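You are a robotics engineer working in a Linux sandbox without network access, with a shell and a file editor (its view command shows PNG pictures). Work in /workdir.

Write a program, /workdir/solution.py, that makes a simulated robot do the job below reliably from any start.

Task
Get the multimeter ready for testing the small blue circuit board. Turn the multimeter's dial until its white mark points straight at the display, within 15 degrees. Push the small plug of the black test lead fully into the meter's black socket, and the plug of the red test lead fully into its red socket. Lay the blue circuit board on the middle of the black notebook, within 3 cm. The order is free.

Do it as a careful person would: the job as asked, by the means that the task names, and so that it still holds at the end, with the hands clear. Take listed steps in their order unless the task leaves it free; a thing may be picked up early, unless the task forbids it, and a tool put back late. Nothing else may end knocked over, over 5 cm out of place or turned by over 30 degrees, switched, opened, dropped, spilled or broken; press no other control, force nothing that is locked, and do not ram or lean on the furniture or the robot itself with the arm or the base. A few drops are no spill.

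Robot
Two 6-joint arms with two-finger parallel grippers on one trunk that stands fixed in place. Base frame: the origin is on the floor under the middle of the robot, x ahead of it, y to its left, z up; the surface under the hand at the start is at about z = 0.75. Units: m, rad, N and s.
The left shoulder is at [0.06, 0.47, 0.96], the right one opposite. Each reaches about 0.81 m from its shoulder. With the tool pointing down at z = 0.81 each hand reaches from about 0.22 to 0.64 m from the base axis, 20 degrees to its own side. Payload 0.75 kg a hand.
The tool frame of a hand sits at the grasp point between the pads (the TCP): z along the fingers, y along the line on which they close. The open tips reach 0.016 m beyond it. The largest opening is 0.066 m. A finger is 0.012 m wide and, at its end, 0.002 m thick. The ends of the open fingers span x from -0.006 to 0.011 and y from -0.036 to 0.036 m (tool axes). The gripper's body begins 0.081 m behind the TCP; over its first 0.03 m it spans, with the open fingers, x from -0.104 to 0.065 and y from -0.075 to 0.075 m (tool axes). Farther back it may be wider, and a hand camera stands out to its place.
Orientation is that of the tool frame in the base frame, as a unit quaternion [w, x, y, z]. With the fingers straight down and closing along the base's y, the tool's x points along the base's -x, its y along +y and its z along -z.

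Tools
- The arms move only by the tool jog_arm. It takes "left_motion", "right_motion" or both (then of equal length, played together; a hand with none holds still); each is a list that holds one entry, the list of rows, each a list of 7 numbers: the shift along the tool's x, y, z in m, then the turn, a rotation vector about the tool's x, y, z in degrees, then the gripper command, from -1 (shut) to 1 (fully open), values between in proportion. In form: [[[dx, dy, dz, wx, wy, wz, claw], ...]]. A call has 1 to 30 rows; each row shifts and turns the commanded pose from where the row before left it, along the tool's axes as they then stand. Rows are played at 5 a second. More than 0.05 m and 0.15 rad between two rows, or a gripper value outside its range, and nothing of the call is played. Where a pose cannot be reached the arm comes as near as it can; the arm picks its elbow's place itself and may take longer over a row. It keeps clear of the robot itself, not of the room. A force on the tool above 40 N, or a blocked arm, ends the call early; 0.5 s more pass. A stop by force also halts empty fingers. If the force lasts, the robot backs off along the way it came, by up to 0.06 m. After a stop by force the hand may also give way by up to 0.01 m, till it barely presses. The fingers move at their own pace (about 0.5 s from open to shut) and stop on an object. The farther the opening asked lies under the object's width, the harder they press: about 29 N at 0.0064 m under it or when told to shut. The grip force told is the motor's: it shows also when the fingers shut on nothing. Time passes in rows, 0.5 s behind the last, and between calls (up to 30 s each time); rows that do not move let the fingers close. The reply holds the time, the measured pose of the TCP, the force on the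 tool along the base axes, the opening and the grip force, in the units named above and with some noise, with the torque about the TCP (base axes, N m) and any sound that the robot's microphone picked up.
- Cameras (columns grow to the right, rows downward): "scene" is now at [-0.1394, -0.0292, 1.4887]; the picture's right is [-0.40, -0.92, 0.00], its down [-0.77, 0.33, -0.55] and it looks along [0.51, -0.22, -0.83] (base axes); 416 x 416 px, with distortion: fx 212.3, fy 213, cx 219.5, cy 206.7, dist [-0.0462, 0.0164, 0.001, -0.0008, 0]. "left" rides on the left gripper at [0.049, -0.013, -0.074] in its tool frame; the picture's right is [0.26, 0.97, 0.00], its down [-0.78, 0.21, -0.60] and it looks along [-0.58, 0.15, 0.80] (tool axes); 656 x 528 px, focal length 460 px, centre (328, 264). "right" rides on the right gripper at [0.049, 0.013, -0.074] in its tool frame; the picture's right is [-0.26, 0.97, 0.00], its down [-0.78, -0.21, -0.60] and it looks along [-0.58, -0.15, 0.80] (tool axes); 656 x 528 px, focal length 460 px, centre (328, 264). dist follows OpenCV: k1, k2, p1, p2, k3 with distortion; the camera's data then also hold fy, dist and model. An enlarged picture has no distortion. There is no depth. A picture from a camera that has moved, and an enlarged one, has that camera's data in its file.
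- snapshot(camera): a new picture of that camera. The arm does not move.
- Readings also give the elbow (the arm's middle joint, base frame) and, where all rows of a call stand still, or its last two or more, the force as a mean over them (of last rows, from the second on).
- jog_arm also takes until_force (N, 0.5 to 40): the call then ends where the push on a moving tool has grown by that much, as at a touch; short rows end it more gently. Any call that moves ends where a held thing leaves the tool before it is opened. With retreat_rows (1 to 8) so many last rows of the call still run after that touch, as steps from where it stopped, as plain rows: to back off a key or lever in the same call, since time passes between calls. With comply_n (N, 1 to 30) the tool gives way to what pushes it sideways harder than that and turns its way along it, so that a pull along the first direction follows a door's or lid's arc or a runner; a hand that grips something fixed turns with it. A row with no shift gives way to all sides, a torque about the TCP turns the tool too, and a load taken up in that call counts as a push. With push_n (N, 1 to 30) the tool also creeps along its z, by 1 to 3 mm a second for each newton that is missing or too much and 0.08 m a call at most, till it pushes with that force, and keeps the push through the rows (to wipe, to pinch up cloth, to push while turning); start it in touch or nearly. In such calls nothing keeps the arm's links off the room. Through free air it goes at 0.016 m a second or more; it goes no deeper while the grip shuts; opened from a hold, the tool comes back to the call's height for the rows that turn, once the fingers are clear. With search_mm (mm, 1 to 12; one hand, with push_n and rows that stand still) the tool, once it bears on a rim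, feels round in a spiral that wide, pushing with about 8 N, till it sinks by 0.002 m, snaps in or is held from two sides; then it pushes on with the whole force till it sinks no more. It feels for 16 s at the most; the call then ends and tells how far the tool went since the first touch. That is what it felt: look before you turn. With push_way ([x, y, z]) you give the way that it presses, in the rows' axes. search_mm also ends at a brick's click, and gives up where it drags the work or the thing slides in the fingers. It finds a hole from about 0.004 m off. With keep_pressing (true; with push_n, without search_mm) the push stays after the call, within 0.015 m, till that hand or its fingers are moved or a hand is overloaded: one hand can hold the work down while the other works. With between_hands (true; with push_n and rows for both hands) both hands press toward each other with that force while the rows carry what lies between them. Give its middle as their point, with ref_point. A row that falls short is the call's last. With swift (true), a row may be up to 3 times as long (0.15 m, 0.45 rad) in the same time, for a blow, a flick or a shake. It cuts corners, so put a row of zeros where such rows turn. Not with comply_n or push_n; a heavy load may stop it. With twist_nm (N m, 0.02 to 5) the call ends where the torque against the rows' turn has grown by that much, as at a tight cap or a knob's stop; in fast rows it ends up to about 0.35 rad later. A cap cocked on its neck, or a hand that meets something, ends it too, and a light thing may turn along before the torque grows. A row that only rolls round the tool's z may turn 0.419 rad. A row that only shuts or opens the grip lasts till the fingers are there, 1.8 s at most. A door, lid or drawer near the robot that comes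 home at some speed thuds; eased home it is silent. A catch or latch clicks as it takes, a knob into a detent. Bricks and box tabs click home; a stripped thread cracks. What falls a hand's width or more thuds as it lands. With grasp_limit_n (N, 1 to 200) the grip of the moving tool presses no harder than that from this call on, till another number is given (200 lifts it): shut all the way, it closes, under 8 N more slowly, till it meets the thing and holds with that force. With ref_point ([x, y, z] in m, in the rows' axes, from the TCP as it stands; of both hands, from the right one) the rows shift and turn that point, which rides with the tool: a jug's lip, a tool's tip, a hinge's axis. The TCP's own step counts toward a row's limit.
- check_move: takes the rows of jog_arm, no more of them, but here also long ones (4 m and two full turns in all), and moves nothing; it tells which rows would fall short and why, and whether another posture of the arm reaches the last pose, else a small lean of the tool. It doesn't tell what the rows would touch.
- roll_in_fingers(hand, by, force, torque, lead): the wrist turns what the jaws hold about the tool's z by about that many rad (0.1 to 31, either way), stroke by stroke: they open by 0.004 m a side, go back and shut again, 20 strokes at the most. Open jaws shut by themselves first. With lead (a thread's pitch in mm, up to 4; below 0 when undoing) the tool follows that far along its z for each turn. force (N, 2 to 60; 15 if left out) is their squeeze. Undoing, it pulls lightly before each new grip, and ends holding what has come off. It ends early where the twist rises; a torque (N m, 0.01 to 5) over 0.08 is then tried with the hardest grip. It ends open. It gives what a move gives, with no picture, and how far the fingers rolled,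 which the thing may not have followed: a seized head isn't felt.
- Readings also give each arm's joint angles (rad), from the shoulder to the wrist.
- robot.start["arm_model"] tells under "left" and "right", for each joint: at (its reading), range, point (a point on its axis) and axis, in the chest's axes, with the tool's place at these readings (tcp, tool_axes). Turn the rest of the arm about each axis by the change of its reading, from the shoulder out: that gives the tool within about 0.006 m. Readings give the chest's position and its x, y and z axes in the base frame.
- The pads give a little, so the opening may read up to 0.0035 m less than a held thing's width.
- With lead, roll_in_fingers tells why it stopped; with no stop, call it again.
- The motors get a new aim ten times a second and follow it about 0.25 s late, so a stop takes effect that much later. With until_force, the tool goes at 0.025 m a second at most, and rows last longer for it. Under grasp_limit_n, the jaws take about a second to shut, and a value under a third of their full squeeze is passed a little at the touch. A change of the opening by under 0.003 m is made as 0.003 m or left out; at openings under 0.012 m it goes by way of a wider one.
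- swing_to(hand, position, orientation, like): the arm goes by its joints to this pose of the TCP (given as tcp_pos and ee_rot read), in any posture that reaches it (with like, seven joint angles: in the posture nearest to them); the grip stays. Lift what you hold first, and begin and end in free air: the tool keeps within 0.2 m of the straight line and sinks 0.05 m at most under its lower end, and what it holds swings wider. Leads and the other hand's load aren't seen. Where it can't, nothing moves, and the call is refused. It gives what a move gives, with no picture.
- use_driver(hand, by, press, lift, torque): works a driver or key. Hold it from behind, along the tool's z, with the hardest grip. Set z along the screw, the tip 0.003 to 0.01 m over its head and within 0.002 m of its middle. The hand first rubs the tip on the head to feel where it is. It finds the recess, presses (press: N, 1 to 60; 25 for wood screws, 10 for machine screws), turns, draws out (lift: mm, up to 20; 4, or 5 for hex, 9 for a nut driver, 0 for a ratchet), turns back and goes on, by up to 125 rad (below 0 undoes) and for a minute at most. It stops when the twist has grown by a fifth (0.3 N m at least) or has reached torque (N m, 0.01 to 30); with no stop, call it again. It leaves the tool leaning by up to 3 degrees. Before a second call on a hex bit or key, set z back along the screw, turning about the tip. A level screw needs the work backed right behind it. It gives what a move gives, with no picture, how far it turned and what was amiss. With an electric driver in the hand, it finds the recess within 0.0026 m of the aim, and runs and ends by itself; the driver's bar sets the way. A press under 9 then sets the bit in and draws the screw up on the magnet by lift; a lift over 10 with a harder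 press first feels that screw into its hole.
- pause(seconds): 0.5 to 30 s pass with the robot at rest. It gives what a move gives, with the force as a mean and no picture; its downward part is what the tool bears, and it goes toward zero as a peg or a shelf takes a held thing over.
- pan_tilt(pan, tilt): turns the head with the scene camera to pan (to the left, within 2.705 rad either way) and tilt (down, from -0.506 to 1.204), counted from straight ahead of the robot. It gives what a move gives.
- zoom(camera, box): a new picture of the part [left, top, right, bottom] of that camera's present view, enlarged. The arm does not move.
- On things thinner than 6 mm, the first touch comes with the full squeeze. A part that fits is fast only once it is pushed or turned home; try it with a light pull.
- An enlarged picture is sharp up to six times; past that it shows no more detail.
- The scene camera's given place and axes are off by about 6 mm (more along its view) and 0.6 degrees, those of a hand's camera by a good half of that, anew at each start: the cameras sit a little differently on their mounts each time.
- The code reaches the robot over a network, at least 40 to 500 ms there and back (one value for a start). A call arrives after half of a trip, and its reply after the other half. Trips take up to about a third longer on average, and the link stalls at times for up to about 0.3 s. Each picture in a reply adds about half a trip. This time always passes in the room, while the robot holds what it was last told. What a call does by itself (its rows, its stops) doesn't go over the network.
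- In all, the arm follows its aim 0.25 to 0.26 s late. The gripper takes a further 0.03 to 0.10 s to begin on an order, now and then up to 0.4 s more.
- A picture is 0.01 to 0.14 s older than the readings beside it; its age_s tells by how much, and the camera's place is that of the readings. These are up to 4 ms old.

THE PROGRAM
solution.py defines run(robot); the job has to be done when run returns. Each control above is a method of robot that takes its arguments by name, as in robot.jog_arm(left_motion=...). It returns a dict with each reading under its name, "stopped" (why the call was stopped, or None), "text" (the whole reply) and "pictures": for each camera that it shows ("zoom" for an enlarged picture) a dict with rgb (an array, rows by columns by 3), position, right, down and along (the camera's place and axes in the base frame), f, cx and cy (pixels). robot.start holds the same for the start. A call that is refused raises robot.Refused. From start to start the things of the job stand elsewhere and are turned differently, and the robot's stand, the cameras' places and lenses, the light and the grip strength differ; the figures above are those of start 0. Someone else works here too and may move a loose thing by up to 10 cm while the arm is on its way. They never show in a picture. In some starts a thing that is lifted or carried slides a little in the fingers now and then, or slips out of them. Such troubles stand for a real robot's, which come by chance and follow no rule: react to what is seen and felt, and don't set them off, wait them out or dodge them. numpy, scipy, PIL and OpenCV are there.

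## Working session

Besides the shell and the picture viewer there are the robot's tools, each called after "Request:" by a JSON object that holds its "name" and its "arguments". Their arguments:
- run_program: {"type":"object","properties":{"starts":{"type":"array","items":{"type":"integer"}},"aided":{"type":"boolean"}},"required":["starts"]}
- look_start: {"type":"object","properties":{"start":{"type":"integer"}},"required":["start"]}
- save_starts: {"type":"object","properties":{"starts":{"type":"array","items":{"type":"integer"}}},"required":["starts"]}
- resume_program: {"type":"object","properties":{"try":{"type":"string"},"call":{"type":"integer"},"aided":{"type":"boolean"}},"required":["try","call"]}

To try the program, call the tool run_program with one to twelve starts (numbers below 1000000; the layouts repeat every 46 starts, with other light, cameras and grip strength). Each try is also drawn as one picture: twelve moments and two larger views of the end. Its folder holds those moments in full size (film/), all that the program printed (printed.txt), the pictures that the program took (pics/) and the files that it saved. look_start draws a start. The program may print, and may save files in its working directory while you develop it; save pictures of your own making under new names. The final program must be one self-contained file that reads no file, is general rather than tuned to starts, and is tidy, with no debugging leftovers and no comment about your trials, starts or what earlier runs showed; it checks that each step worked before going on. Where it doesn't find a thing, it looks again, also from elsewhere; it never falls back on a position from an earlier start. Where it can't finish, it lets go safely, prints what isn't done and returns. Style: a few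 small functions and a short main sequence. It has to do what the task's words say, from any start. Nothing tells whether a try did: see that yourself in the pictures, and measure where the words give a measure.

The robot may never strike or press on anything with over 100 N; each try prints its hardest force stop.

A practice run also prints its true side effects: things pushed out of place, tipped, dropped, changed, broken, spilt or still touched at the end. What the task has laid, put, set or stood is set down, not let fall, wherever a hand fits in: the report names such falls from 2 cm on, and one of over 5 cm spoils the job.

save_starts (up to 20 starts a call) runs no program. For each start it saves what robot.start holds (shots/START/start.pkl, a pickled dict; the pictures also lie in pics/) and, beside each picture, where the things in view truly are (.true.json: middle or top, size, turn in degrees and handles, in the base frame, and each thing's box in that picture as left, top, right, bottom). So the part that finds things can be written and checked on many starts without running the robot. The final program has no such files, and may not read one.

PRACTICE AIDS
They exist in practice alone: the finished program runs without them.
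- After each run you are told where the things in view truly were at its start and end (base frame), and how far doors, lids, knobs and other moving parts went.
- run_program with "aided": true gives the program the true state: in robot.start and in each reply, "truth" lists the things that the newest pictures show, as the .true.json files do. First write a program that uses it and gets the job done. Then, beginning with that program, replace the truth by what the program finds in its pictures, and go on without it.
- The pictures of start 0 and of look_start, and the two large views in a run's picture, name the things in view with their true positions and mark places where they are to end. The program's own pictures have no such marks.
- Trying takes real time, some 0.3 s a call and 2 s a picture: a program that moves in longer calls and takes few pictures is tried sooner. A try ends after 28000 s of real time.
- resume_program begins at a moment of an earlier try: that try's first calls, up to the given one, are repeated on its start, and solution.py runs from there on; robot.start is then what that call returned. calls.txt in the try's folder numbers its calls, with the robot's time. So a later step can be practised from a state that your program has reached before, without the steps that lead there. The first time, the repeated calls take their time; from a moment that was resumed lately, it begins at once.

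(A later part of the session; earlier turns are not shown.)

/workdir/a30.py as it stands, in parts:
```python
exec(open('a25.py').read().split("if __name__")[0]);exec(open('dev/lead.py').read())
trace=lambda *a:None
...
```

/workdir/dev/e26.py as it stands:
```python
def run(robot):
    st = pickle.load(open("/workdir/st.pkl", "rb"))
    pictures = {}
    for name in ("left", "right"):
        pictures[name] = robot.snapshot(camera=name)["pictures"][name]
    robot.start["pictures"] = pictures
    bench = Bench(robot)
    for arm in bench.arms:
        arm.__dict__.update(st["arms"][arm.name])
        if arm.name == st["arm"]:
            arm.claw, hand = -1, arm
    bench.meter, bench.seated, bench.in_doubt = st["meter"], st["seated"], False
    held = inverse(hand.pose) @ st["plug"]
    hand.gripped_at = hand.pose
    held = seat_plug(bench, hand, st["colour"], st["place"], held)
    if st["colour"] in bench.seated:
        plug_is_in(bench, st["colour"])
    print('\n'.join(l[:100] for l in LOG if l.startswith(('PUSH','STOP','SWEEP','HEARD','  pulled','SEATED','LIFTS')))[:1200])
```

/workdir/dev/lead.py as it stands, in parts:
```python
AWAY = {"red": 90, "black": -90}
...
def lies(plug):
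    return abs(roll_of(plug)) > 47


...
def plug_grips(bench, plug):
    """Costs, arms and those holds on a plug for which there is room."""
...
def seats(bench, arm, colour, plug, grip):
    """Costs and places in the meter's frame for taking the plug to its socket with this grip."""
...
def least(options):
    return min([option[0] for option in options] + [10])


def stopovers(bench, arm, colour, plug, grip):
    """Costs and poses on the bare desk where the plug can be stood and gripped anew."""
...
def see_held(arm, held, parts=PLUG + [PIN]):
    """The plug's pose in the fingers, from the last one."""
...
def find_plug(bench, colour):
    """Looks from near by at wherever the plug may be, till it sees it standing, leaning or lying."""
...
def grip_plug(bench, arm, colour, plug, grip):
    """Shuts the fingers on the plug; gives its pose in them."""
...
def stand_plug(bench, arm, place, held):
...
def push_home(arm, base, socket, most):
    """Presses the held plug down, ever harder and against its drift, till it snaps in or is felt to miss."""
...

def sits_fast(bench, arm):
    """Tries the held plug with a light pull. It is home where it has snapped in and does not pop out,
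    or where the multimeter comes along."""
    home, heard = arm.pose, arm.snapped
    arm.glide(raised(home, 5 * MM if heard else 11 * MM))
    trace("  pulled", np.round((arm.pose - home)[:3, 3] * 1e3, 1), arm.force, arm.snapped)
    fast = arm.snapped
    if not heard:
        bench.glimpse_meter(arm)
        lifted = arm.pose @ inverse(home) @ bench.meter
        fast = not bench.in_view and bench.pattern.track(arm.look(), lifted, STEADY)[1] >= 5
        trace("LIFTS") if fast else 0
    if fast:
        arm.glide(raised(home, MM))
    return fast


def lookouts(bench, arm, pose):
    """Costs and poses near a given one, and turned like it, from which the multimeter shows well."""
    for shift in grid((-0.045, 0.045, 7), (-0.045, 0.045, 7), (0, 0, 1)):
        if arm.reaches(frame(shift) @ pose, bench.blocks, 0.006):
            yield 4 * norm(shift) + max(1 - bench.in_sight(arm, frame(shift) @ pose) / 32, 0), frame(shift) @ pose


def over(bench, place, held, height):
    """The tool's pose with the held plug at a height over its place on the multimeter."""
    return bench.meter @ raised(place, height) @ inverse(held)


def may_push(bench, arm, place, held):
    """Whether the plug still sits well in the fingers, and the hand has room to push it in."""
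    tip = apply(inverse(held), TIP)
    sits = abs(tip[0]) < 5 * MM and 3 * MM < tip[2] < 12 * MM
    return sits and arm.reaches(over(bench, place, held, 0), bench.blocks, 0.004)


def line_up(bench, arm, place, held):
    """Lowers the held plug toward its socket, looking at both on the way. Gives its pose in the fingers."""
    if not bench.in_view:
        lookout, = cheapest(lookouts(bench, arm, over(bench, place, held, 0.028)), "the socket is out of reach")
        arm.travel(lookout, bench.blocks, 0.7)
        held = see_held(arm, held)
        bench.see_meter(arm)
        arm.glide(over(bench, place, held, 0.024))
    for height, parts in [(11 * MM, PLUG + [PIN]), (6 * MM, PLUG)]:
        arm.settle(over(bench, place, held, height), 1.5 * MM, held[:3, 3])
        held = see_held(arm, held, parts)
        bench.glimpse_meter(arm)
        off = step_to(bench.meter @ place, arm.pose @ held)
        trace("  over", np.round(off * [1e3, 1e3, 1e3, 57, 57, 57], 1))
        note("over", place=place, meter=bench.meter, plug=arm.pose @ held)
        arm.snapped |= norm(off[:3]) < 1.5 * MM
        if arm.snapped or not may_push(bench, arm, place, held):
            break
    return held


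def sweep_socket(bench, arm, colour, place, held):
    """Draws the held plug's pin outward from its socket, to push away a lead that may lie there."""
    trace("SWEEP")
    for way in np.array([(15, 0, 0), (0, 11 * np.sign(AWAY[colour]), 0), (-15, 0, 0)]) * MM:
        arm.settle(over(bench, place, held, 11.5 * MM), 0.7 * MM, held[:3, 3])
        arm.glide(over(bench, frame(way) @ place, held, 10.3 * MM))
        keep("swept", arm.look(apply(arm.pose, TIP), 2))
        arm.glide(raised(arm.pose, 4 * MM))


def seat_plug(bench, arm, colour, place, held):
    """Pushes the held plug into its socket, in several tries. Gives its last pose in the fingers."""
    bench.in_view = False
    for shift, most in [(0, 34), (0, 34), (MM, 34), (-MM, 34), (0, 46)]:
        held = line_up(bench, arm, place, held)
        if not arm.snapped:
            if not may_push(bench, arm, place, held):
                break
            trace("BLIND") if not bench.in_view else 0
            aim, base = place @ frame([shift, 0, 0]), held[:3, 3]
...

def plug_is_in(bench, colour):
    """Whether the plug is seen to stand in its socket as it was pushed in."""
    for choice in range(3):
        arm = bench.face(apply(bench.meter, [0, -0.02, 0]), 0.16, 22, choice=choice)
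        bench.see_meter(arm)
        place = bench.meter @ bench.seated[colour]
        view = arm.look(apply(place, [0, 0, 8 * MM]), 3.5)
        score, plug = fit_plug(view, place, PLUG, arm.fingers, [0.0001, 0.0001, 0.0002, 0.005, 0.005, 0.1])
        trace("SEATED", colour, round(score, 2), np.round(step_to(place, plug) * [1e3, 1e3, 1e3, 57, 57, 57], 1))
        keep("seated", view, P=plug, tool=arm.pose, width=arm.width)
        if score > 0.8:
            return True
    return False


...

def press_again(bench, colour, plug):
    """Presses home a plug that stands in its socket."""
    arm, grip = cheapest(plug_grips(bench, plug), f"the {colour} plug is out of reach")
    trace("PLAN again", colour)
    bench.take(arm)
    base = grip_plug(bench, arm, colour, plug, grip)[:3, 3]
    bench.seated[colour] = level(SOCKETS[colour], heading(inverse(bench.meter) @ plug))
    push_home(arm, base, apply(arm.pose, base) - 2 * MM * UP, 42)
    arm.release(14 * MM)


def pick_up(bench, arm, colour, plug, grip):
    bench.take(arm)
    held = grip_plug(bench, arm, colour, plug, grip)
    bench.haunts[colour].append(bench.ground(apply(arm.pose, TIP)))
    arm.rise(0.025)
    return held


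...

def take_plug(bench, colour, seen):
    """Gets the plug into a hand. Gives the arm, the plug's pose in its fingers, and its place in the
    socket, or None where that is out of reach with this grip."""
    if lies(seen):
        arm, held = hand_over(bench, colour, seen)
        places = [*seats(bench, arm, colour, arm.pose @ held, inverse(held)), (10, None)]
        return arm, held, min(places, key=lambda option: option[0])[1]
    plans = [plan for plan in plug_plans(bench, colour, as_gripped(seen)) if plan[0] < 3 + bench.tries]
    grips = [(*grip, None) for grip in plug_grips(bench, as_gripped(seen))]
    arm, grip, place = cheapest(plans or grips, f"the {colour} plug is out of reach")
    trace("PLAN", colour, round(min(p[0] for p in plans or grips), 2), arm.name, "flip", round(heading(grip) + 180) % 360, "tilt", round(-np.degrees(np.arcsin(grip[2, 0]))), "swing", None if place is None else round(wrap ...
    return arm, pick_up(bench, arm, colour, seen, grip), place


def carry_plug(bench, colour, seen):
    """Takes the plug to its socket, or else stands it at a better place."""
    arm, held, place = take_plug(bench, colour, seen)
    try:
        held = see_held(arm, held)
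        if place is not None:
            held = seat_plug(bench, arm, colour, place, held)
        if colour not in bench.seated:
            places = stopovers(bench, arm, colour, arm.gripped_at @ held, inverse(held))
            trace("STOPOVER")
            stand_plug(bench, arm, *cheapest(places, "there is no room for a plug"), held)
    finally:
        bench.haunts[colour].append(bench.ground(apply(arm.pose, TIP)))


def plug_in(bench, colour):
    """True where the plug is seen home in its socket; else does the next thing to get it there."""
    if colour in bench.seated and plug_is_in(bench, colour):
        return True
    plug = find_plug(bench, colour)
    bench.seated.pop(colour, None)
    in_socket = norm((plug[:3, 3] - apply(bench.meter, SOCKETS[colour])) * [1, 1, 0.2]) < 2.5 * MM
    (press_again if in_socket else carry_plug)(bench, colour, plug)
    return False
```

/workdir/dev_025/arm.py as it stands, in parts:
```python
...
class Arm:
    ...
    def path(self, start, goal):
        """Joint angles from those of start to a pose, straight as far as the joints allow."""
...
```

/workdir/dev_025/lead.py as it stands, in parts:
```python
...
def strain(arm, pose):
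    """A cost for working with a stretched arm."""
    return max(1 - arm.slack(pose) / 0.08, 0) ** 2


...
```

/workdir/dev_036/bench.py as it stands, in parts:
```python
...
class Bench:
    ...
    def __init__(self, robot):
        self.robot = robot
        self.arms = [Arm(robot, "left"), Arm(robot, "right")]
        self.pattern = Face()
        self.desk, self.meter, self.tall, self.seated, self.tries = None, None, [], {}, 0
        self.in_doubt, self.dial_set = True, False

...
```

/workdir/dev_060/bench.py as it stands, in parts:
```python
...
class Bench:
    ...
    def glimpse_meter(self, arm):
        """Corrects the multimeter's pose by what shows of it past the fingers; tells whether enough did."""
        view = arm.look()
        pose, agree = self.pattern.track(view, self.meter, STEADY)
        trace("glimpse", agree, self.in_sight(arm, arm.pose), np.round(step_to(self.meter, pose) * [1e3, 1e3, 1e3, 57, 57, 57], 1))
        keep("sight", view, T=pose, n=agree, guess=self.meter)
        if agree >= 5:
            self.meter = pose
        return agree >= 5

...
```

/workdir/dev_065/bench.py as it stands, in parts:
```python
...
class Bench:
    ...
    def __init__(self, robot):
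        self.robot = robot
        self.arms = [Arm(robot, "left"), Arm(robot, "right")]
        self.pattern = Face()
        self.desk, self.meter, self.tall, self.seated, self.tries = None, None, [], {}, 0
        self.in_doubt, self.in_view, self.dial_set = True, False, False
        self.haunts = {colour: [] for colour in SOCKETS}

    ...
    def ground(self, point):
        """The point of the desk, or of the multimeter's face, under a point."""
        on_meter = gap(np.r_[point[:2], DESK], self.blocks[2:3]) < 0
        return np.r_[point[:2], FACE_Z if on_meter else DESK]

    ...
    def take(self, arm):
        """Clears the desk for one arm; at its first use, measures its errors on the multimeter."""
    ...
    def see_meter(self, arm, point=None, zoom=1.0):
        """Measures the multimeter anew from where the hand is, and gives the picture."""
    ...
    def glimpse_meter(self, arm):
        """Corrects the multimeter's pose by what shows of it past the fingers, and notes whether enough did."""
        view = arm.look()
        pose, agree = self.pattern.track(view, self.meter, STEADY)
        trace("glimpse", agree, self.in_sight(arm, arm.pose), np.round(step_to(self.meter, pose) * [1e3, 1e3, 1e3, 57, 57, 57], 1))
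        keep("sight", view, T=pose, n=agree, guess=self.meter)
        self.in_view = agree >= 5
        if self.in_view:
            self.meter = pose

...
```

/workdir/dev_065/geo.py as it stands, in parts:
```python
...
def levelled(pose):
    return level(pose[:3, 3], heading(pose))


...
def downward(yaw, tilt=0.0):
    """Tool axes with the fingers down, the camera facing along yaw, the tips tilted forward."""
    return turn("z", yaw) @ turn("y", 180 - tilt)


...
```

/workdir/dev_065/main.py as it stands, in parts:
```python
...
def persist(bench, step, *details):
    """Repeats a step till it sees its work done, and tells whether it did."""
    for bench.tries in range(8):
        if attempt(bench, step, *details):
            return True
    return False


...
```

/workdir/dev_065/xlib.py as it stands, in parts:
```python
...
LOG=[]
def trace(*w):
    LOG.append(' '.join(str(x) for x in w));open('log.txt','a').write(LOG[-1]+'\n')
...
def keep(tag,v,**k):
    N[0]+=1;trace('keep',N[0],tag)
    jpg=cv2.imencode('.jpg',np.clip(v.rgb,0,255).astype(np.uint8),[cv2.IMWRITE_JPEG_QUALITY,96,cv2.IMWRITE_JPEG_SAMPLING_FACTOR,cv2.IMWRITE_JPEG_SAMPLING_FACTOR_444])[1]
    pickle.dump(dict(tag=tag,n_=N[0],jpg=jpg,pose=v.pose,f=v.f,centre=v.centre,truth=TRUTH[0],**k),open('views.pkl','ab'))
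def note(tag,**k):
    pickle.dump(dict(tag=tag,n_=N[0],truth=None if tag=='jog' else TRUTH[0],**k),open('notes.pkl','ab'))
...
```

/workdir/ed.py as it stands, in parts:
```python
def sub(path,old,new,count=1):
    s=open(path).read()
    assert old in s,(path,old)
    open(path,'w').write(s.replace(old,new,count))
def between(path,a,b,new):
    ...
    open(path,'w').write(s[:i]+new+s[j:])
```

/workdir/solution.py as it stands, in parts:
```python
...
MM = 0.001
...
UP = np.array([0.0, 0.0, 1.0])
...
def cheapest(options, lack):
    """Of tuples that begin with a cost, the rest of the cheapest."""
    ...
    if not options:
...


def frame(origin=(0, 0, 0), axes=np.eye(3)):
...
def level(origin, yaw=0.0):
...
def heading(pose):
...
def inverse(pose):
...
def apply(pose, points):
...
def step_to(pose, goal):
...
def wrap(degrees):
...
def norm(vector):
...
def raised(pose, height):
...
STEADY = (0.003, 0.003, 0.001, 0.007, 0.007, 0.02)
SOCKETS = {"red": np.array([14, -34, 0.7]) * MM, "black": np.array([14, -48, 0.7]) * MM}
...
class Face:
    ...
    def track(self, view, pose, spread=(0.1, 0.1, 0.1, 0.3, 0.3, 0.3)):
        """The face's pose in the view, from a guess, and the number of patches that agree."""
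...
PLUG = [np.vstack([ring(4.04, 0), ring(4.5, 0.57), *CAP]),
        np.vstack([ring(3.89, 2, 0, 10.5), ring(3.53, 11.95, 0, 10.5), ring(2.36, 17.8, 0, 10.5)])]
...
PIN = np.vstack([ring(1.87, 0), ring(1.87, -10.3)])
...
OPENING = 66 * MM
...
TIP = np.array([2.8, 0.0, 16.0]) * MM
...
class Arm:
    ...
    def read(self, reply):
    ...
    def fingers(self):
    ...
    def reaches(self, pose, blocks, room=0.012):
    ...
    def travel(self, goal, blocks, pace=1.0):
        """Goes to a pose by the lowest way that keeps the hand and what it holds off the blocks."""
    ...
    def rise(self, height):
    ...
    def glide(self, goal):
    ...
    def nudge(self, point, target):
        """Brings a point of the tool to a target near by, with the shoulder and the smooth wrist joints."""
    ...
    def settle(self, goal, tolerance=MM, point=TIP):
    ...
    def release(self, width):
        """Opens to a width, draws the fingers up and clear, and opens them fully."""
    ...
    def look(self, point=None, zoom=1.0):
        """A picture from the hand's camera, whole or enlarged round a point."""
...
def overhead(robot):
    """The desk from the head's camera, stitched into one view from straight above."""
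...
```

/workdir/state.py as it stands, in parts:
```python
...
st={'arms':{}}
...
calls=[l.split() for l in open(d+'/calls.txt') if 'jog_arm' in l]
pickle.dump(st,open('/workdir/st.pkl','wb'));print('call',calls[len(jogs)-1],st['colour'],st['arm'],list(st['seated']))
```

```bash
cd /workdir && cat > /tmp/ed2.py <<'EOF'
import sys; sys.path.insert(0,'/workdir')
from ed import *
between('dev/lead.py','def sits_fast(bench, arm):','def lookouts(','''def sits_fast(bench, arm, colour, base):
    """Tries the held plug with a light pull. It is home where it has snapped in and does not pop out,
    or where the socket is seen to come along."""
    home, heard = arm.pose, arm.snapped
    arm.glide(raised(home, 5 * MM if heard else 11 * MM))
    if not heard:
        meter, agree = bench.pattern.track(arm.look(), arm.pose @ inverse(home) @ bench.meter, STEADY)
        arm.snapped = agree >= 5 and norm(apply(meter, SOCKETS[colour]) - apply(arm.pose, base)) < 3 * MM
        trace("LIFTS", agree, np.round((apply(meter, SOCKETS[colour]) - apply(arm.pose, base)) * 1e3, 1))
    trace("  pulled", np.round((arm.pose - home)[:3, 3] * 1e3, 1), arm.force, arm.snapped)
    if arm.snapped:
        arm.glide(raised(home, MM))
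    return arm.snapped


''')
between('dev/lead.py','def line_up(bench, arm, place, held):','def plug_is_in(','''def line_up(bench, arm, place, held):
    """Lowers the held plug toward its socket, looking at both on the way. Gives its pose in the fingers."""
    lookout, = cheapest(lookouts(bench, arm, over(bench, place, held, 0.028)), "the socket is out of reach")
    arm.travel(lookout, bench.blocks, 0.7)
    held = see_held(arm, held)
    bench.see_meter(arm)
    arm.glide(over(bench, place, held, 0.024))
    for height, parts in [(11 * MM, PLUG + [PIN]), (6 * MM, PLUG)]:
        arm.settle(over(bench, place, held, height), 1.5 * MM, held[:3, 3])
        held = see_held(arm, held, parts)
        bench.glimpse_meter(arm)
        trace("  over", np.round(step_to(bench.meter @ place, arm.pose @ held) * [1e3, 1e3, 1e3, 57, 57, 57], 1))
        note("over", place=place, meter=bench.meter, plug=arm.pose @ held)
        if arm.snapped or not may_push(bench, arm, place, held):
            break
    return held


def push_in(bench, arm, place, held, most):
    base = held[:3, 3]
    arm.settle(over(bench, place, held, 3.5 * MM), 0.5 * MM, base)
    arm.nudge(base, apply(bench.meter @ place, MM * UP))
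    push_home(arm, base, (bench.meter @ place)[:3, 3], most)


def sweep_socket(bench, arm, colour, place, held):
    """Draws the held plug's pin outward from its socket, to push away a lead that may lie there."""
    trace("SWEEP")
    for way in np.array([(15, 0, 0), (0, 11 * np.sign(AWAY[colour]), 0), (-15, 0, 0)]) * MM:
        arm.settle(over(bench, place, held, 12 * MM), 0.7 * MM, held[:3, 3])
        arm.glide(over(bench, frame(way) @ place, held, 10.3 * MM))
        keep("swept", arm.look(apply(arm.pose, TIP), 2))


def next_seat(bench, arm, colour, held, tried=()):
    """The best place for the held plug in its socket, turned unlike those tried so that its lead lies
    otherwise; None where the socket is out of reach with this grip."""
    options = [(cost + sum(max(2 - abs(wrap(heading(place) - heading(old))) / 15, 0) for old in tried), place)
               for cost, place in seats(bench, arm, colour, arm.pose @ held, inverse(held))]
    trace("SEATS", [(round(c, 1), round(wrap(heading(p) - AWAY[colour]))) for c, p in options])
    return min(options + [(10, None)], key=lambda option: option[0])[1]


def seat_plug(bench, arm, colour, place, held):
    """Pushes the held plug into its socket, in several tries. Gives its last pose in the fingers."""
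    tried = []
    for shift, most in [(0, 34), (0, 34), (MM, 34), (-MM, 34), (0, 46)]:
        if place is None:
            break
        held = line_up(bench, arm, place, held)
        if not arm.snapped:
            if not may_push(bench, arm, place, held):
                break
            push_in(bench, arm, place @ frame([shift, 0, 0]), held, most)
        if sits_fast(bench, arm, colour, held[:3, 3]):
            bench.seated[colour] = place
            break
        held = see_held(arm, held)
        sweep_socket(bench, arm, colour, place, held)
        tried.append(place)
        place = next_seat(bench, arm, colour, held, tried)
    return held


''')
between('dev/lead.py','def press_again(bench, colour, plug):','def pick_up(','''def press_again(bench, colour, plug):
    """Grips a plug that stands in its socket and presses it home. Gives the arm and its pose in the fingers."""
    arm, grip = cheapest(plug_grips(bench, plug), f"the {colour} plug is out of reach")
    trace("PLAN again", colour)
    bench.take(arm)
    held = grip_plug(bench, arm, colour, plug, grip)
    push_home(arm, held[:3, 3], apply(arm.pose, held[:3, 3]) - 2 * MM * UP, 42)
    if sits_fast(bench, arm, colour, held[:3, 3]):
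        bench.seated[colour] = level(SOCKETS[colour], heading(inverse(bench.meter) @ plug))
    return arm, held


''')
between('dev/lead.py','def take_plug(bench, colour, seen):','    plans = [plan for','''def take_plug(bench, colour, seen):
    """Gets the plug into a hand. Gives the arm, the plug's pose in its fingers, and its place in the
    socket, or None where that is out of reach with this grip."""
    in_socket = norm((seen[:3, 3] - apply(bench.meter, SOCKETS[colour])) * [1, 1, 0.2]) < 2.5 * MM
    if in_socket or lies(seen):
        arm, held = (press_again if in_socket else hand_over)(bench, colour, seen)
        return arm, held, next_seat(bench, arm, colour, held)
''')
s=open('dev/lead.py').read()
s=s[:s.index('def carry_plug(')]+'''def carry_plug(bench, colour, seen):
    """Takes the plug to its socket, or else stands it at a better place."""
    arm, held, place = take_plug(bench, colour, seen)
    try:
        if colour not in bench.seated:
            held = seat_plug(bench, arm, colour, place, see_held(arm, held))
        if colour in bench.seated:
            arm.release(14 * MM)
        else:
            places = stopovers(bench, arm, colour, arm.gripped_at @ held, inverse(held))
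            trace("STOPOVER")
            stand_plug(bench, arm, *cheapest(places, "there is no room for a plug"), held)
    finally:
        bench.haunts[colour].append(bench.ground(apply(arm.pose, TIP)))


def plug_in(bench, colour):
    """True where the plug is seen home in its socket; else does the next thing to get it there."""
    if colour in bench.seated and plug_is_in(bench, colour):
        return True
    plug = find_plug(bench, colour)
    bench.seated.pop(colour, None)
    carry_plug(bench, colour, plug)
    return False
'''
open('dev/lead.py','w').write(s)
sub('dev/bench.py','''past the fingers, and notes whether enough did."""''','''past the fingers, if enough does."""''')
sub('dev/bench.py','''        self.in_view = agree >= 5
        if self.in_view:
''','''        if agree >= 5:
''')
sub('dev/bench.py','''self.in_doubt, self.in_view, self.dial_set = True, False, False''','''self.in_doubt, self.dial_set = True, False''')
sub('dev/e26.py','''        plug_is_in(bench, st["colour"])
''','''        hand.release(14 * MM)
        plug_is_in(bench, st["colour"])
''')
sub('dev/e26.py',"'SEATED','LIFTS'","'SEAT','LIFTS'")
sub('dev/e26.py',"l[:100]","l[:160]")
EOF
python3 /tmp/ed2.py && grep -n in_view dev/{bench,lead,board,dial,main}.py; ./mk.sh xlib.py main.py e26.py && python3 -c "import ast;ast.parse(open('solution.py').read())" && python3 state.py 065_103 3
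```

```text
call ['152', '311.0', 's', 'jog_arm'] black left ['red']
```

Request:
{"name": "resume_program", "arguments": {"try": "065_start103", "call": 152, "aided": true}}

```text
start 103: the program ran to its end; ended at 415 s after 68 calls; force stops 0; side effects: none; picture: runs/067_start103/film.png
truly, at the start (base frame, m): range dial middle [0.352, 0.102, 0.78], turned to 45.0 degrees (shut 0.0, open 270.0); multimeter middle [0.348, 0.103, 0.763], turned 76.0 degrees; salvaged circuit board middle [0.346, -0.042, 0.754], turned -86.0 degrees; notebook middle [0.563, -0.056, 0.756], turned 89.0 degrees; spare circuit board middle [0.37, -0.19, 0.754], turned -90.0 degrees; test probe middle [0.292, -0.21, 0.755], turned -89.0 degrees; test probe middle [0.35, 0.24, 0.756], turned -90.0 degrees; test lead middle [0.324, 0.301, 0.753]; small battery middle [0.479, 0.188, 0.759], turned -78.0 degrees; small battery middle [0.461, 0.246, 0.759], turned -87.0 degrees; glass fuse middle [0.492, -0.253, 0.757], turned -98.0 degrees; test lead middle [0.193, 0.001, 0.712]; case screw middle [0.502, 0.107, 0.756], turned 50.0 degrees; small battery middle [0.495, 0.245, 0.759], turned -91.0 degrees; ruler middle [0.426, -0.31, 0.751], turned -90.0 degrees; case screw middle [0.516, 0.097, 0.756], turned -50.0 degrees
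truly, at the end (base frame, m): range dial middle [0.353, 0.104, 0.78], turned to 135.0 degrees (shut 0.0, open 270.0); test lead plug middle [0.402, 0.1, 0.784], turned 77.0 degrees; multimeter middle [0.349, 0.105, 0.763], turned 76.0 degrees; test lead plug middle [0.387, 0.114, 0.784], turned -59.0 degrees; salvaged circuit board middle [0.557, -0.05, 0.767], turned -139.0 degrees; notebook middle [0.562, -0.057, 0.756], turned 90.0 degrees; case screw middle [0.502, 0.107, 0.756], turned 50.0 degrees; small battery middle [0.479, 0.188, 0.759], turned -78.0 degrees; case screw middle [0.516, 0.097, 0.756], turned -50.0 degrees; test probe middle [0.352, 0.24, 0.755], turned -89.0 degrees; screw tray middle [0.525, 0.1, 0.756], turned -94.0 degrees; case screw middle [0.529, 0.106, 0.756], turned 5.0 degrees; test lead middle [0.356, 0.265, 0.756]; small battery middle [0.461, 0.246, 0.759], turned -87.0 degrees; case screw middle [0.544, 0.094, 0.756], turned -10.0 degrees; small battery middle [0.524, 0.189, 0.759], turned -98.0 degrees
truly, parts that move: range dial turns from 0 (shut) to 270 (open) degrees: 45 at the start, 45 to 135 on the way, 135 at the end
HEARD ['heard: snap']
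PUSH left 0.092 18 True
HEARD ['heard: pop']
  pulled [1.  0.6 5.7] [-0.9  0.8 -8.1] False
SWEEP
SEATS [(np.float64(1.5), -90), (np.float64(1.7), -15), (np.float64(2.2), 0), (np.float64(1.8), 15), (np.float64(2.0), 90)]
HEARD ['heard: snap']
PUSH left 0.087 18 True
  pulled [0.2 0.1 1.7] [ 0.1  1.2 -8.7] True
SEATED black 1.89 [-0.1 -0.1  0.6  0.5  0.1 -0.1]
```

```bash
cd /workdir && python3 state.py 062_54 3
```

```text
call ['156', '288.1', 's', 'jog_arm'] red left ['black']
```

Request:
{"name": "resume_program", "arguments": {"try": "062_start54", "call": 156, "aided": true}}

```text
start 54: the program ran to its end; ended at 542 s after 204 calls; force stops 0; side effects: plug red is still touched; picture: runs/068_start54/film.png
truly, at the start (base frame, m): range dial middle [0.352, 0.066, 0.78], turned to 45.0 degrees (shut 0.0, open 270.0); test lead plug middle [0.384, -0.009, 0.757], turned 13.0 degrees; multimeter middle [0.348, 0.067, 0.763], turned 82.0 degrees; salvaged circuit board middle [0.291, -0.024, 0.754], turned -119.0 degrees; notebook middle [0.574, 0.005, 0.756], turned 92.0 degrees; test probe middle [0.398, 0.29, 0.755], turned -90.0 degrees; test lead middle [0.291, 0.249, 0.741]; test probe middle [0.342, -0.16, 0.755], turned -89.0 degrees; small battery middle [0.511, 0.296, 0.759], turned -87.0 degrees; spare circuit board middle [0.42, -0.14, 0.754], turned -90.0 degrees; small battery middle [0.529, 0.238, 0.759], turned -78.0 degrees; test lead middle [0.26, 0.084, 0.752]; small battery middle [0.545, 0.295, 0.759], turned -91.0 degrees; case screw middle [0.552, 0.157, 0.756], turned 50.0 degrees; battery tray middle [0.56, 0.27, 0.758], turned -88.0 degrees; small battery middle [0.574, 0.239, 0.759], turned -98.0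 degrees
truly, at the end (base frame, m): range dial middle [0.349, 0.066, 0.78], turned to 135.0 degrees (shut 0.0, open 270.0); test lead plug middle [0.401, 0.066, 0.784], turned 112.0 degrees; multimeter middle [0.345, 0.067, 0.763], turned 80.0 degrees; test lead plug middle [0.378, 0.062, 0.793], turned -23.0 degrees; salvaged circuit board middle [0.564, 0.009, 0.767], turned -44.0 degrees; notebook middle [0.573, 0.005, 0.756], turned 92.0 degrees; test lead middle [0.312, 0.087, 0.765]; test probe middle [0.373, -0.092, 0.755], turned -130.0 degrees; test lead middle [0.319, 0.223, 0.757]; case screw middle [0.552, 0.157, 0.756], turned 50.0 degrees; spare circuit board middle [0.42, -0.14, 0.754], turned -90.0 degrees; screw tray middle [0.575, 0.15, 0.756], turned -94.0 degrees; small battery middle [0.529, 0.238, 0.759], turned -78.0 degrees; test probe middle [0.398, 0.29, 0.755], turned -90.0 degrees; small battery middle [0.574, 0.239, 0.759], turned -98.0 degrees; steel parts dish middle [0.35, -0.38, 0.771], turned -90.0 degrees
truly, parts that move: range dial turns from 0 (shut) to 270 (open) degrees: 45 at the start, 44.9 to 135 on the way, 135 at the end
HEARD ['heard: snap']
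PUSH left 0.072 18 True
HEARD ['heard: pop']
  pulled [ 0.8 -0.6  5. ] [ 1.7 -0.1 -7.8] False
SWEEP
SEATS [(np.float64(5.4), -90), (np.float64(1.9), -15), (np.float64(2.6), 0), (np.float64(1.7), 15)]
HEARD ['heard: snap']
PUSH left 0.072 18 True
HEARD ['heard: pop']
LIFTS 20 [ -0.2  -0.3 -11.5]
  pulled [-0.3  0.4  9.9] [-0.1  1.6 -7.4] False
SWEEP
SEATS [(np.float64(5.0), -90), (np.float64(2.0), -15), (np.float64(3.6), 0), (np.float64(3.6), 15)]
HEARD ['heard: snap']
PUSH left 0.067 14 True
HEARD ['heard: pop']
  pulled [-0.1 -0.7  4.8] [ 2.7 -3.3 -7.9] False
SWEEP
SEATS [(np.float64(6.1), -90), (np.float64(3.9), -15), (np.float64(4.6), 0), (np.float64(3.7), 15)]
HEARD ['heard: snap']
PUSH left 0.071 18 True
HEARD ['heard: pop']
  pulled [ 0.8 -1.2  3.8] [ 3.2 -2.8 -6.6] False
SWEEP
SEATS [(np.float64(5.1), -90), (np.float64(4.1), -15), (np.float64(5.8), 0), (np.float64(5.8), 15)]
HEARD ['heard: snap']
PUSH left 0.066 26 True
HEARD ['heard: pop']
  pulled [ 0.8 -1.7  6.8] [ 7.7 -8.1 -5.2] False
SWEEP
SEATS [(np.float64(6.2), -90), (np.float64(6.0), -15), (np.float64(6.7), 0), (np.float64(5.8), 15)]
```

```bash
cd /workdir && python3 vw3.py 4 470 0.5 068_54:swept,2; grep -A14 "^SWEEP" runs/068_start54/log.txt | sed -n 1,16p | cut -c1-100
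```

```text
SWEEP
   nudge [-0.5  0.4  6.6] [-1.5 -0.   0.3] [  0.3 -38.8   9.2   3.2 -10.5   0.1]
   nudge [ 1.5  0.  -0.3] [ 0.6 -0.6  1.3] [  0.3 -38.5  12.1   3.7 -11.5  -2.4]
   nudge [-0.6  0.6 -1.3] [-0.   0.6 -1.8] [ 0.8 -2.7 10.7  4.4 -9.2 -2.5]
   nudge [ 0.  -0.6  1.8] [ 0.1  0.3 -1.3] [  0.6 -44.   13.    6.1 -10.4  -2.3]
   glide [ 0.4 -2.1  3.5] [ -2.6 -38.6  21.1   3.  -11.1   0.7]
keep 8 swept
   glide [ 0.3  0.4 -2. ] [  3.3  -5.1  12.    1.5 -10.3   0.9]
   nudge [-0.3 -0.4  2. ] [ 1.2 -1.   2.9] [  2.4 -36.1  12.2   5.   -7.8  -2.5]
   nudge [-1.2  1.  -2.9] [-1.3  0.3 -1.3] [  2.   -2.6  11.9   2.  -10.2  -5.2]
   nudge [ 1.3 -0.3  1.3] [-0.8 -0.1 -0.8] [  0.6 -43.   13.5   2.3 -12.9  -4.3]
   nudge [0.8 0.1 0.8] [ 1.  -0.9  2. ] [  0.1 -39.5  14.5   4.7 -11.   -5.1]
   glide [-0.5 -0.5  0.2] [  0.7 -38.2  18.6   6.1  -9.2  -3.2]
keep 9 swept
   glide [-0.8  0.3 -1.7] [-2.7 -2.7  9.2  4.8 -8.5 -1.1]
--
```

View /workdir/pics/m.png

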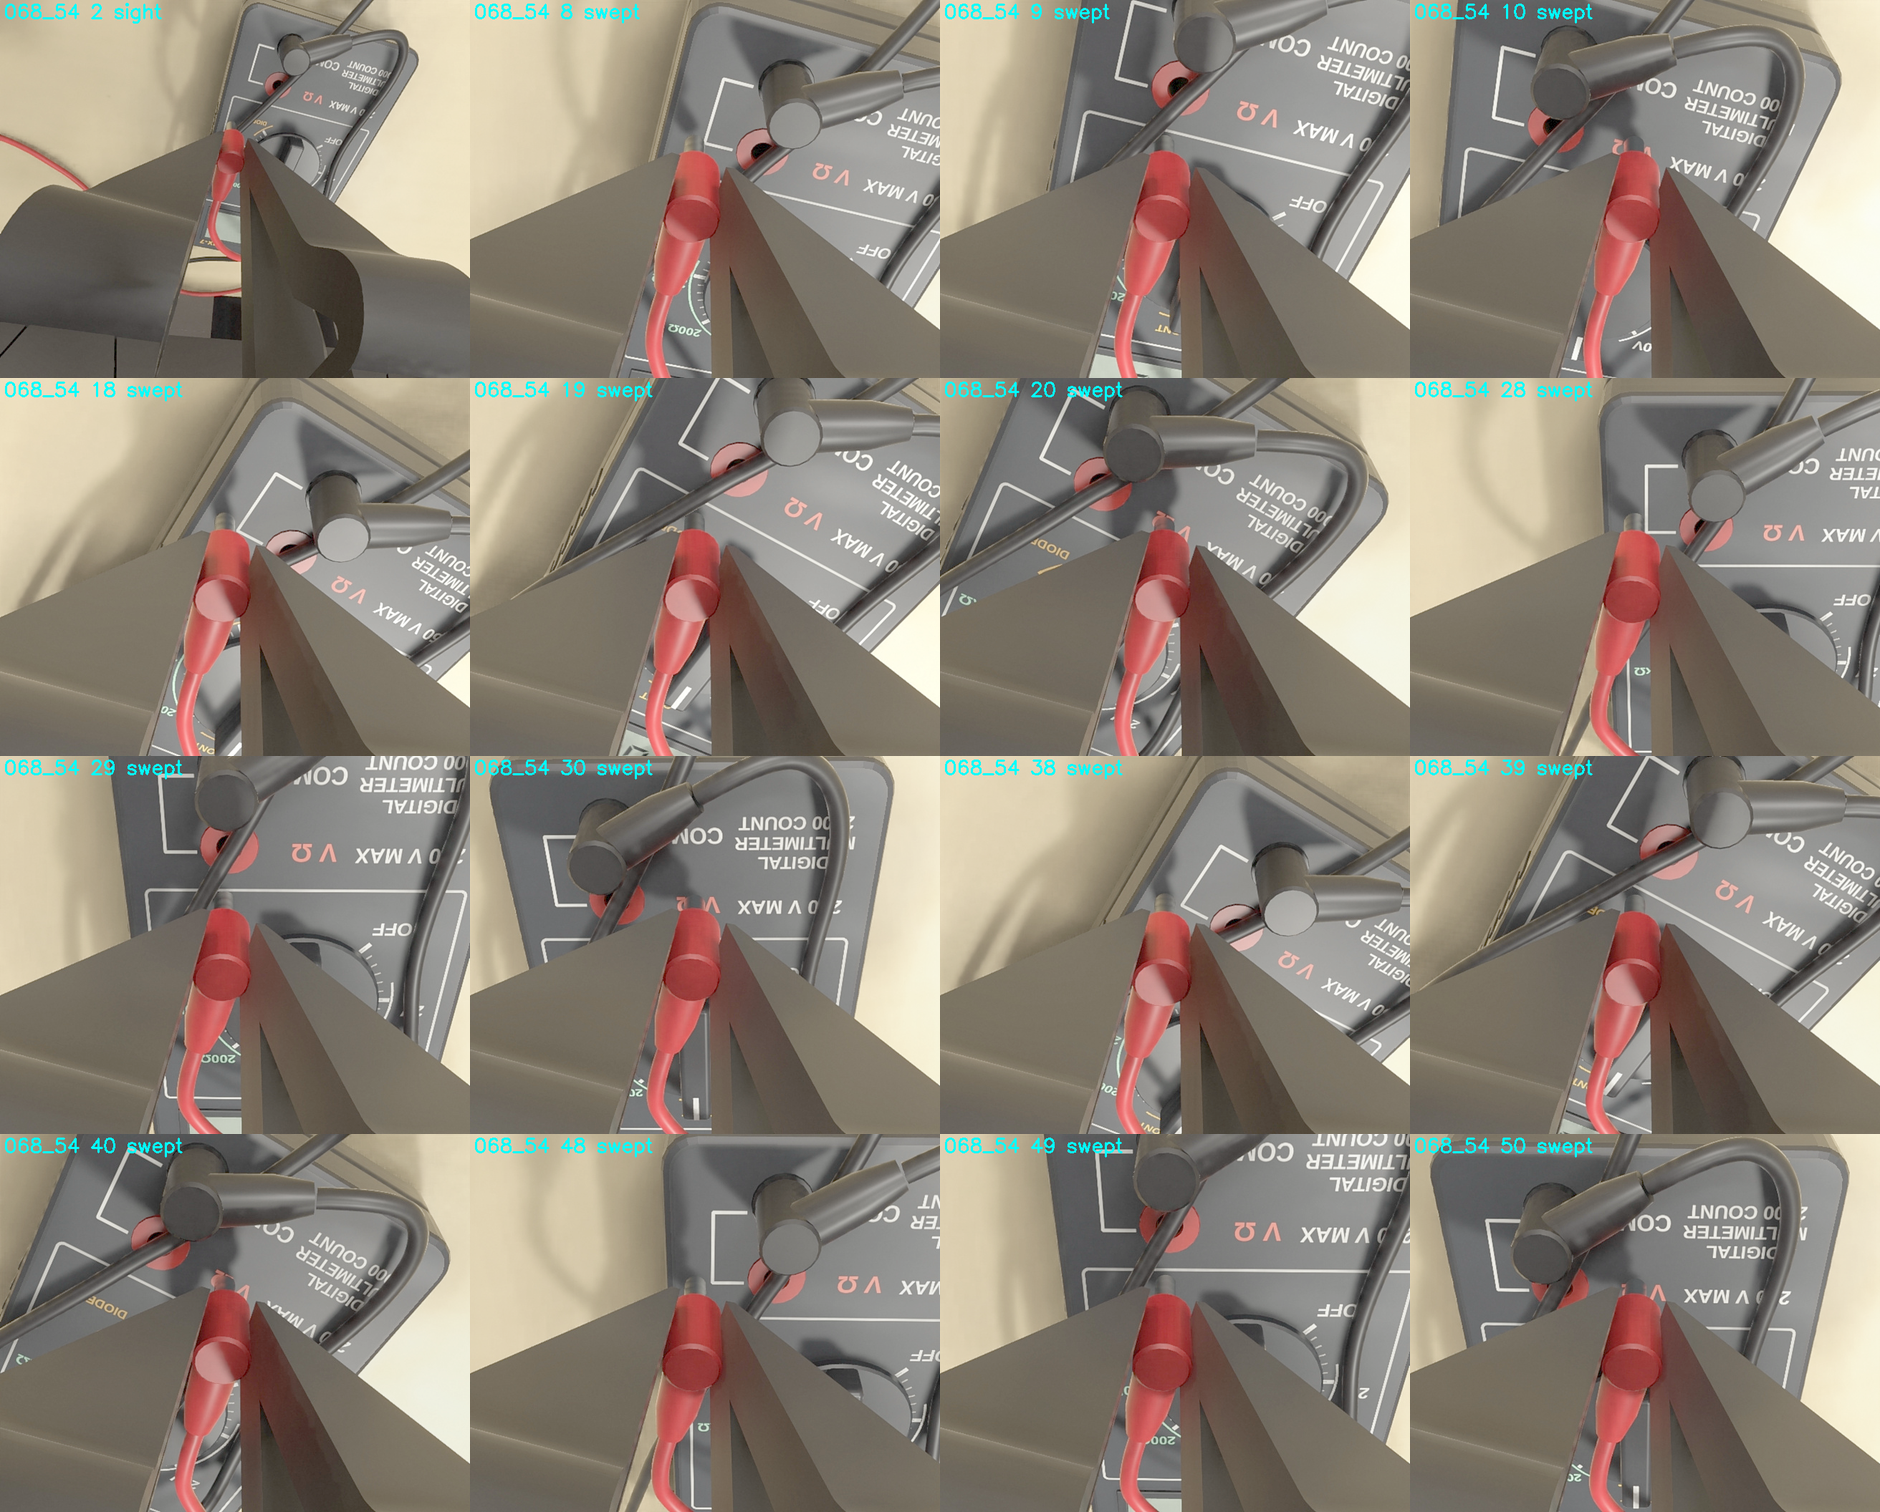

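```bash
cd /workdir && cat dev/geo.py | sed -n 1,75p; grep -n "def finger_parts" -A22 dev/shape.py; cat dev/dial.py
```

```text
import re
from contextlib import suppress
from itertools import product

import cv2
import numpy as np
from scipy.ndimage import gaussian_filter1d
from scipy.optimize import least_squares
from scipy.spatial.transform import Rotation

MM = 0.001
DESK = 0.75
UP = np.array([0.0, 0.0, 1.0])
PLATE_EDGE, PLATE_TOP = 0.18, 0.83


class Trouble(Exception):
    """A step went wrong and may be tried again."""


def cheapest(options, lack):
    """Of tuples that begin with a cost, the rest of the cheapest."""
    options = sorted(options, key=lambda option: option[0])
    if not options:
        raise Trouble(lack)
    return options[0][1:]


def frame(origin=(0, 0, 0), axes=np.eye(3)):
    pose = np.eye(4)
    pose[:3, :3], pose[:3, 3] = axes, origin
    return pose


def turn(axis, degrees):
    return frame(axes=Rotation.from_euler(axis, degrees, degrees=True).as_matrix())


def level(origin, yaw=0.0):
    return frame(origin) @ turn("z", yaw)


def heading(pose):
    return np.degrees(np.arctan2(pose[1, 0], pose[0, 0]))


def levelled(pose):
    return level(pose[:3, 3], heading(pose))


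def inverse(pose):
    return np.linalg.inv(pose)


def apply(pose, points):
    return np.asarray(points, float) @ pose[:3, :3].T + pose[:3, 3]


def nudged(pose, step):
    """The pose shifted by step[:3] and turned by step[3:], in its own axes."""
    return pose @ frame(step[:3], Rotation.from_rotvec(step[3:]).as_matrix())


def step_to(pose, goal):
    change = inverse(pose) @ goal
    return np.r_[change[:3, 3], Rotation.from_matrix(change[:3, :3]).as_rotvec()]


def wrap(degrees):
    return (degrees + 180) % 360 - 180


def norm(vector):
    return np.linalg.norm(vector, axis=-1)

10:def finger_parts(width):
11-    """The two fingers as convex point sets in the tool's frame."""
12-    half = width / MM / 2 + 1
13-    slices = [(-2.3, 7.9, 2.0, 16), (-11.0, 17.9, 18.0, -29)]
14-    finger = np.array([[x, half + y, z] for front, back, thick, z in slices
15-                       for x in (front, back) for y in (0, thick)]) * MM
16-    return [finger * [1, -1, 1], finger]
17-
18-
19-def finger_edges(width):
20-    """Points along the fingers' edges, from their tips to the gripper's body."""
21-    shares = np.r_[0:0.3:6j, 0.5:2.1:6j][:, None, None]
22-    return np.vstack([*np.vstack([part[:4] + shares * (part[4:] - part[:4]) for part in finger_parts(width)])])
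23-
24-
25-def hull_of(view, points):
26-    pixels = view.project(points)
27-    order = cv2.convexHull(np.float32(pixels), returnPoints=False).ravel()
28-    return np.r_[order, order[0]], pixels
29-
30-
31-def covered(view, parts, pixels, margin=0.0):
32-    """Which pixels lie within the outline of one of the convex parts."""


def dial_grips(bench, arm, mark):
    """Costs and poses that hold the dial's bar and can roll it to the display."""
    roll = np.radians(wrap(mark - 90)) * arm.sense
    bar = bench.meter @ level([0, 0, 5 * MM], mark)
    for lean, flip in product(range(0, 30, 4), (0, 180)):
        outward = arm.bearing(bar[:3, 3])
        pose = frame(bar[:3, 3]) @ downward(outward, lean) @ turn("z", outward - heading(bar) + flip)
        pose = pose @ frame([0, 0, -TIP[2]])
        turned = pose @ turn("z", mark - 90)
        if all(arm.reaches(each, bench.blocks) for each in (raised(pose, 0.025), pose, turned)):
            first, last = arm.joints_for(pose)[5], arm.joints_for(turned)[5]
            if abs(last - first - roll) < 0.1:
                yield lean / 10 + 3 * arm.strain(pose) + abs(first + last) / 20, pose


def turn_dial(bench):
    """True where the dial's mark is seen to point at the display; else turns it there."""
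    arm = bench.face(bench.meter[:3, 3], 0.16)
    mark = mark_direction(bench.see_meter(arm), bench.meter)
    if mark is not None:
        bench.dial_set = abs(mark - 90) < 8
    if bench.dial_set:
        return True
    if mark is None:
        raise Trouble("the dial's mark does not show")
    pose, = cheapest(dial_grips(bench, arm, mark), "the dial is out of reach")
    on_meter = inverse(bench.meter) @ pose
    arm.travel(raised(pose, 0.025), bench.blocks)
    bench.see_meter(arm)
    arm.grip(0.022)
    arm.settle(raised(bench.meter @ on_meter, 4 * MM))
    arm.nudge(TIP, apply(bench.meter @ on_meter, TIP))
    arm.grip(0)
    tell(arm, "dial shut")
    if arm.width > 3 * MM:
        roll = np.eye(6)[5] * np.radians(wrap(mark - 90)) * arm.sense
        aims = arm.aim + np.outer(np.linspace(-0.15, 1.1, 26).clip(0, 1), roll)
        arm.press(TIP, -15 * UP, aims)
        tell(arm, "dial turned")
        arm.play(aims[-2:])
    arm.release(0.022)
    return False
```

```bash
cd /workdir && cat > /tmp/ed3.py <<'EOF'
import sys; sys.path.insert(0,'/workdir')
from ed import *
between('dev/lead.py','def sweep_socket(','def next_seat(','''def sweep_socket(bench, arm, colour):
    """Strokes the shut fingers across a socket, now one way and now the other, to push a lead off it."""
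    side = 1 if bench.tries % 2 else -1
    start, stroke = SOCKETS[colour] - [0.012 * side, 0, 0], [0.028 * side, 0.005 * np.sign(AWAY[colour]), 0]
    options = []
    for yaw, tilt in product((90, -90, 65, -65, 115, -115), (0, 10, 20)):
        pose = bench.meter @ frame(start) @ downward(yaw, tilt) @ frame(-TIP)
        if arm.reaches(pose, bench.blocks) and arm.reaches(raised(pose, 0.03), bench.blocks):
            options.append((abs(abs(yaw) - 90) / 25 + tilt / 20 + 2 * arm.strain(pose), inverse(bench.meter) @ pose))
    place, = cheapest(options, "the socket is out of reach")
    trace("SWEEP", side, round(least(options), 2))
    arm.travel(bench.meter @ raised(place, 0.03), bench.blocks)
    bench.glimpse_meter(arm)
    arm.grip(0)
    arm.settle(bench.meter @ place, 0.7 * MM)
    keep("swept", arm.look(apply(arm.pose, TIP), 2))
    arm.nudge(TIP, apply(arm.pose, TIP) + levelled(bench.meter)[:3, :3] @ stroke)
    keep("swept", arm.look(apply(arm.pose, TIP), 2))
    arm.rise(0.025)
    arm.grip(OPENING)
    keep("swept", arm.look())


''')
between('dev/lead.py','def seat_plug(','def plug_is_in(','''def seat_plug(bench, arm, colour, place, held):
    """Pushes the held plug into its socket, in several tries. Gives its last pose in the fingers."""
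    tried = []
    while place is not None and len(tried) < 3:
        held = line_up(bench, arm, place, held)
        if not arm.snapped:
            if not may_push(bench, arm, place, held):
                break
            push_in(bench, arm, place, held, 46 if len(tried) == 2 else 34)
        if sits_fast(bench, arm, colour, held[:3, 3]):
            bench.seated[colour] = place
            break
        held = see_held(arm, held)
        tried.append(place)
        place = next_seat(bench, arm, colour, held, tried)
    return held


''')
sub('dev/lead.py','''            stand_plug(bench, arm, *cheapest(places, "there is no room for a plug"), held)
    finally:
        bench.haunts[colour].append(bench.ground(apply(arm.pose, TIP)))
''','''            stand_plug(bench, arm, *cheapest(places, "there is no room for a plug"), held)
    finally:
        bench.haunts[colour].append(bench.ground(apply(arm.pose, TIP)))
    if place is not None and colour not in bench.seated:
        sweep_socket(bench, arm, colour)
''')
s=open('dev/e26.py').read()
s=s[:s.index('    held = seat_plug')]+'''    bench.desk = overhead(robot)
    colour = st["colour"]
    hand.rise(0.02)
    stand_plug(bench, hand, *cheapest(stopovers(bench, hand, colour, hand.pose @ held, inverse(held)), "no room"), held)
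    bench.haunts[colour].append(bench.ground(apply(hand.pose, TIP)))
    sweep_socket(bench, hand, colour)
    persist(bench, plug_in, colour)
    print('\\n'.join(l[:130] for l in LOG if l.startswith(('PLAN','PUSH','STOP','SWEEP','HEARD','  pulled','SEATED','LIFTS','TROUBLE')))[:1200])
'''
open('dev/e26.py','w').write(s)
EOF
python3 /tmp/ed3.py && grep -n "def downward" -A5 dev/geo.py; ./mk.sh xlib.py main.py e26.py && python3 -c "import ast;ast.parse(open('solution.py').read())" && python3 state.py 062_54 3
```

```text
89:def downward(yaw, tilt=0.0):
90-    """Tool axes with the fingers down, the camera facing along yaw, the tips tilted forward."""
91-    return turn("z", yaw) @ turn("y", 180 - tilt)
92-
93-
94-class View:
call ['156', '288.1', 's', 'jog_arm'] red left ['black']
```

Request:
{"name": "resume_program", "arguments": {"try": "062_start54", "call": 156, "aided": true}}

```text
start 54: the program ran to its end; ended at 397 s after 70 calls; force stops 0; side effects: none; picture: runs/069_start54/film.png
truly, at the start (base frame, m): range dial middle [0.352, 0.066, 0.78], turned to 45.0 degrees (shut 0.0, open 270.0); test lead plug middle [0.384, -0.009, 0.757], turned 13.0 degrees; multimeter middle [0.348, 0.067, 0.763], turned 82.0 degrees; salvaged circuit board middle [0.291, -0.024, 0.754], turned -119.0 degrees; notebook middle [0.574, 0.005, 0.756], turned 92.0 degrees; test probe middle [0.398, 0.29, 0.755], turned -90.0 degrees; test lead middle [0.291, 0.249, 0.741]; test probe middle [0.342, -0.16, 0.755], turned -89.0 degrees; small battery middle [0.511, 0.296, 0.759], turned -87.0 degrees; spare circuit board middle [0.42, -0.14, 0.754], turned -90.0 degrees; small battery middle [0.529, 0.238, 0.759], turned -78.0 degrees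; test lead middle [0.26, 0.084, 0.752]; small battery middle [0.545, 0.295, 0.759], turned -91.0 degrees; case screw middle [0.552, 0.157, 0.756], turned 50.0 degrees; battery tray middle [0.56, 0.27, 0.758], turned -88.0 degrees; small battery middle [0.574, 0.239, 0.759], turned -98.0 degrees
truly, at the end (base frame, m): range dial middle [0.351, 0.07, 0.78], turned to 135.0 degrees (shut 0.0, open 270.0); test lead plug middle [0.402, 0.073, 0.784], turned 115.0 degrees; multimeter middle [0.347, 0.071, 0.763], turned 83.0 degrees; test lead plug middle [0.381, 0.082, 0.784], turned -21.0 degrees; salvaged circuit board middle [0.564, 0.009, 0.767], turned -44.0 degrees; notebook middle [0.573, 0.005, 0.756], turned 92.0 degrees; test lead middle [0.313, 0.088, 0.765]; test probe middle [0.373, -0.092, 0.755], turned -130.0 degrees; test lead middle [0.316, 0.232, 0.757]; case screw middle [0.552, 0.157, 0.756], turned 50.0 degrees; screw tray middle [0.575, 0.15, 0.756], turned -94.0 degrees; spare circuit board middle [0.42, -0.14, 0.754], turned -90.0 degrees; case screw middle [0.579, 0.156, 0.756], turned 5.0 degrees; small battery middle [0.529, 0.238, 0.759], turned -78.0 degrees; test probe middle [0.398, 0.29, 0.755], turned -90.0 degrees; steel parts dish middle [0.35, -0.38, 0.771], turned -90.0 degrees
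truly, parts that move: range dial turns from 0 (shut) to 270 (open) degrees: 45 at the start, 45 to 135 on the way, 135 at the end
SWEEP -1 0.0
PLAN red 0.21 left flip 180 tilt 12 swing -15
HEARD ['heard: snap']
PUSH left 0.111 10 True
  pulled [-0.7  0.5  2.2] [  0.1  -1.2 -10.6] True
SEATED red 1.56 [ 0.  -0.3  1.  -0.1  0.1  0.4]
```

```bash
cd /workdir && python3 vw3.py 2 600 0.5 069_54:swept,seated; grep -A12 "^SWEEP" runs/069_start54/log.txt | cut -c1-110
```

```text
SWEEP -1 0.0
  travel left 0.81 [389.5  93.4 822.5] yaw -6.3 z [ 0.005  0.012 -1.   ]
glimpse 37 28 [ 0.1  0.1  0.2 -0.  -0.  -0.1]
keep 3 sight
   glide [-1.   0.8 -3.5] [-1.  -1.6 19.   1.9 -9.6 -1.8]
   nudge [ 1.  -0.8  3.5] [-0.7  1.2 -3.3] [ -1.4 -40.1  18.5   4.2  -9.6   0.3]
   nudge [ 0.7 -1.2  3.3] [ 0.  -0.2  0.3] [ -1.4 -38.4  16.5   3.7  -6.9  -0.9]
keep 4 swept
   nudge [ -8.1 -27.3   0. ] [0.9 0.2 1.3] [ -0.9 -37.3  14.9   1.5  -7.    2.3]
keep 5 swept
keep 6 swept
  travel left 0.84 [275.7 172.5 813.7] yaw 126.7 z [-0.204  0.274 -0.94 ]
see plug red 1.51 [272.8 181.9 750.5] yaw -63.6 z [-0.101  0.013  0.995] 5
```

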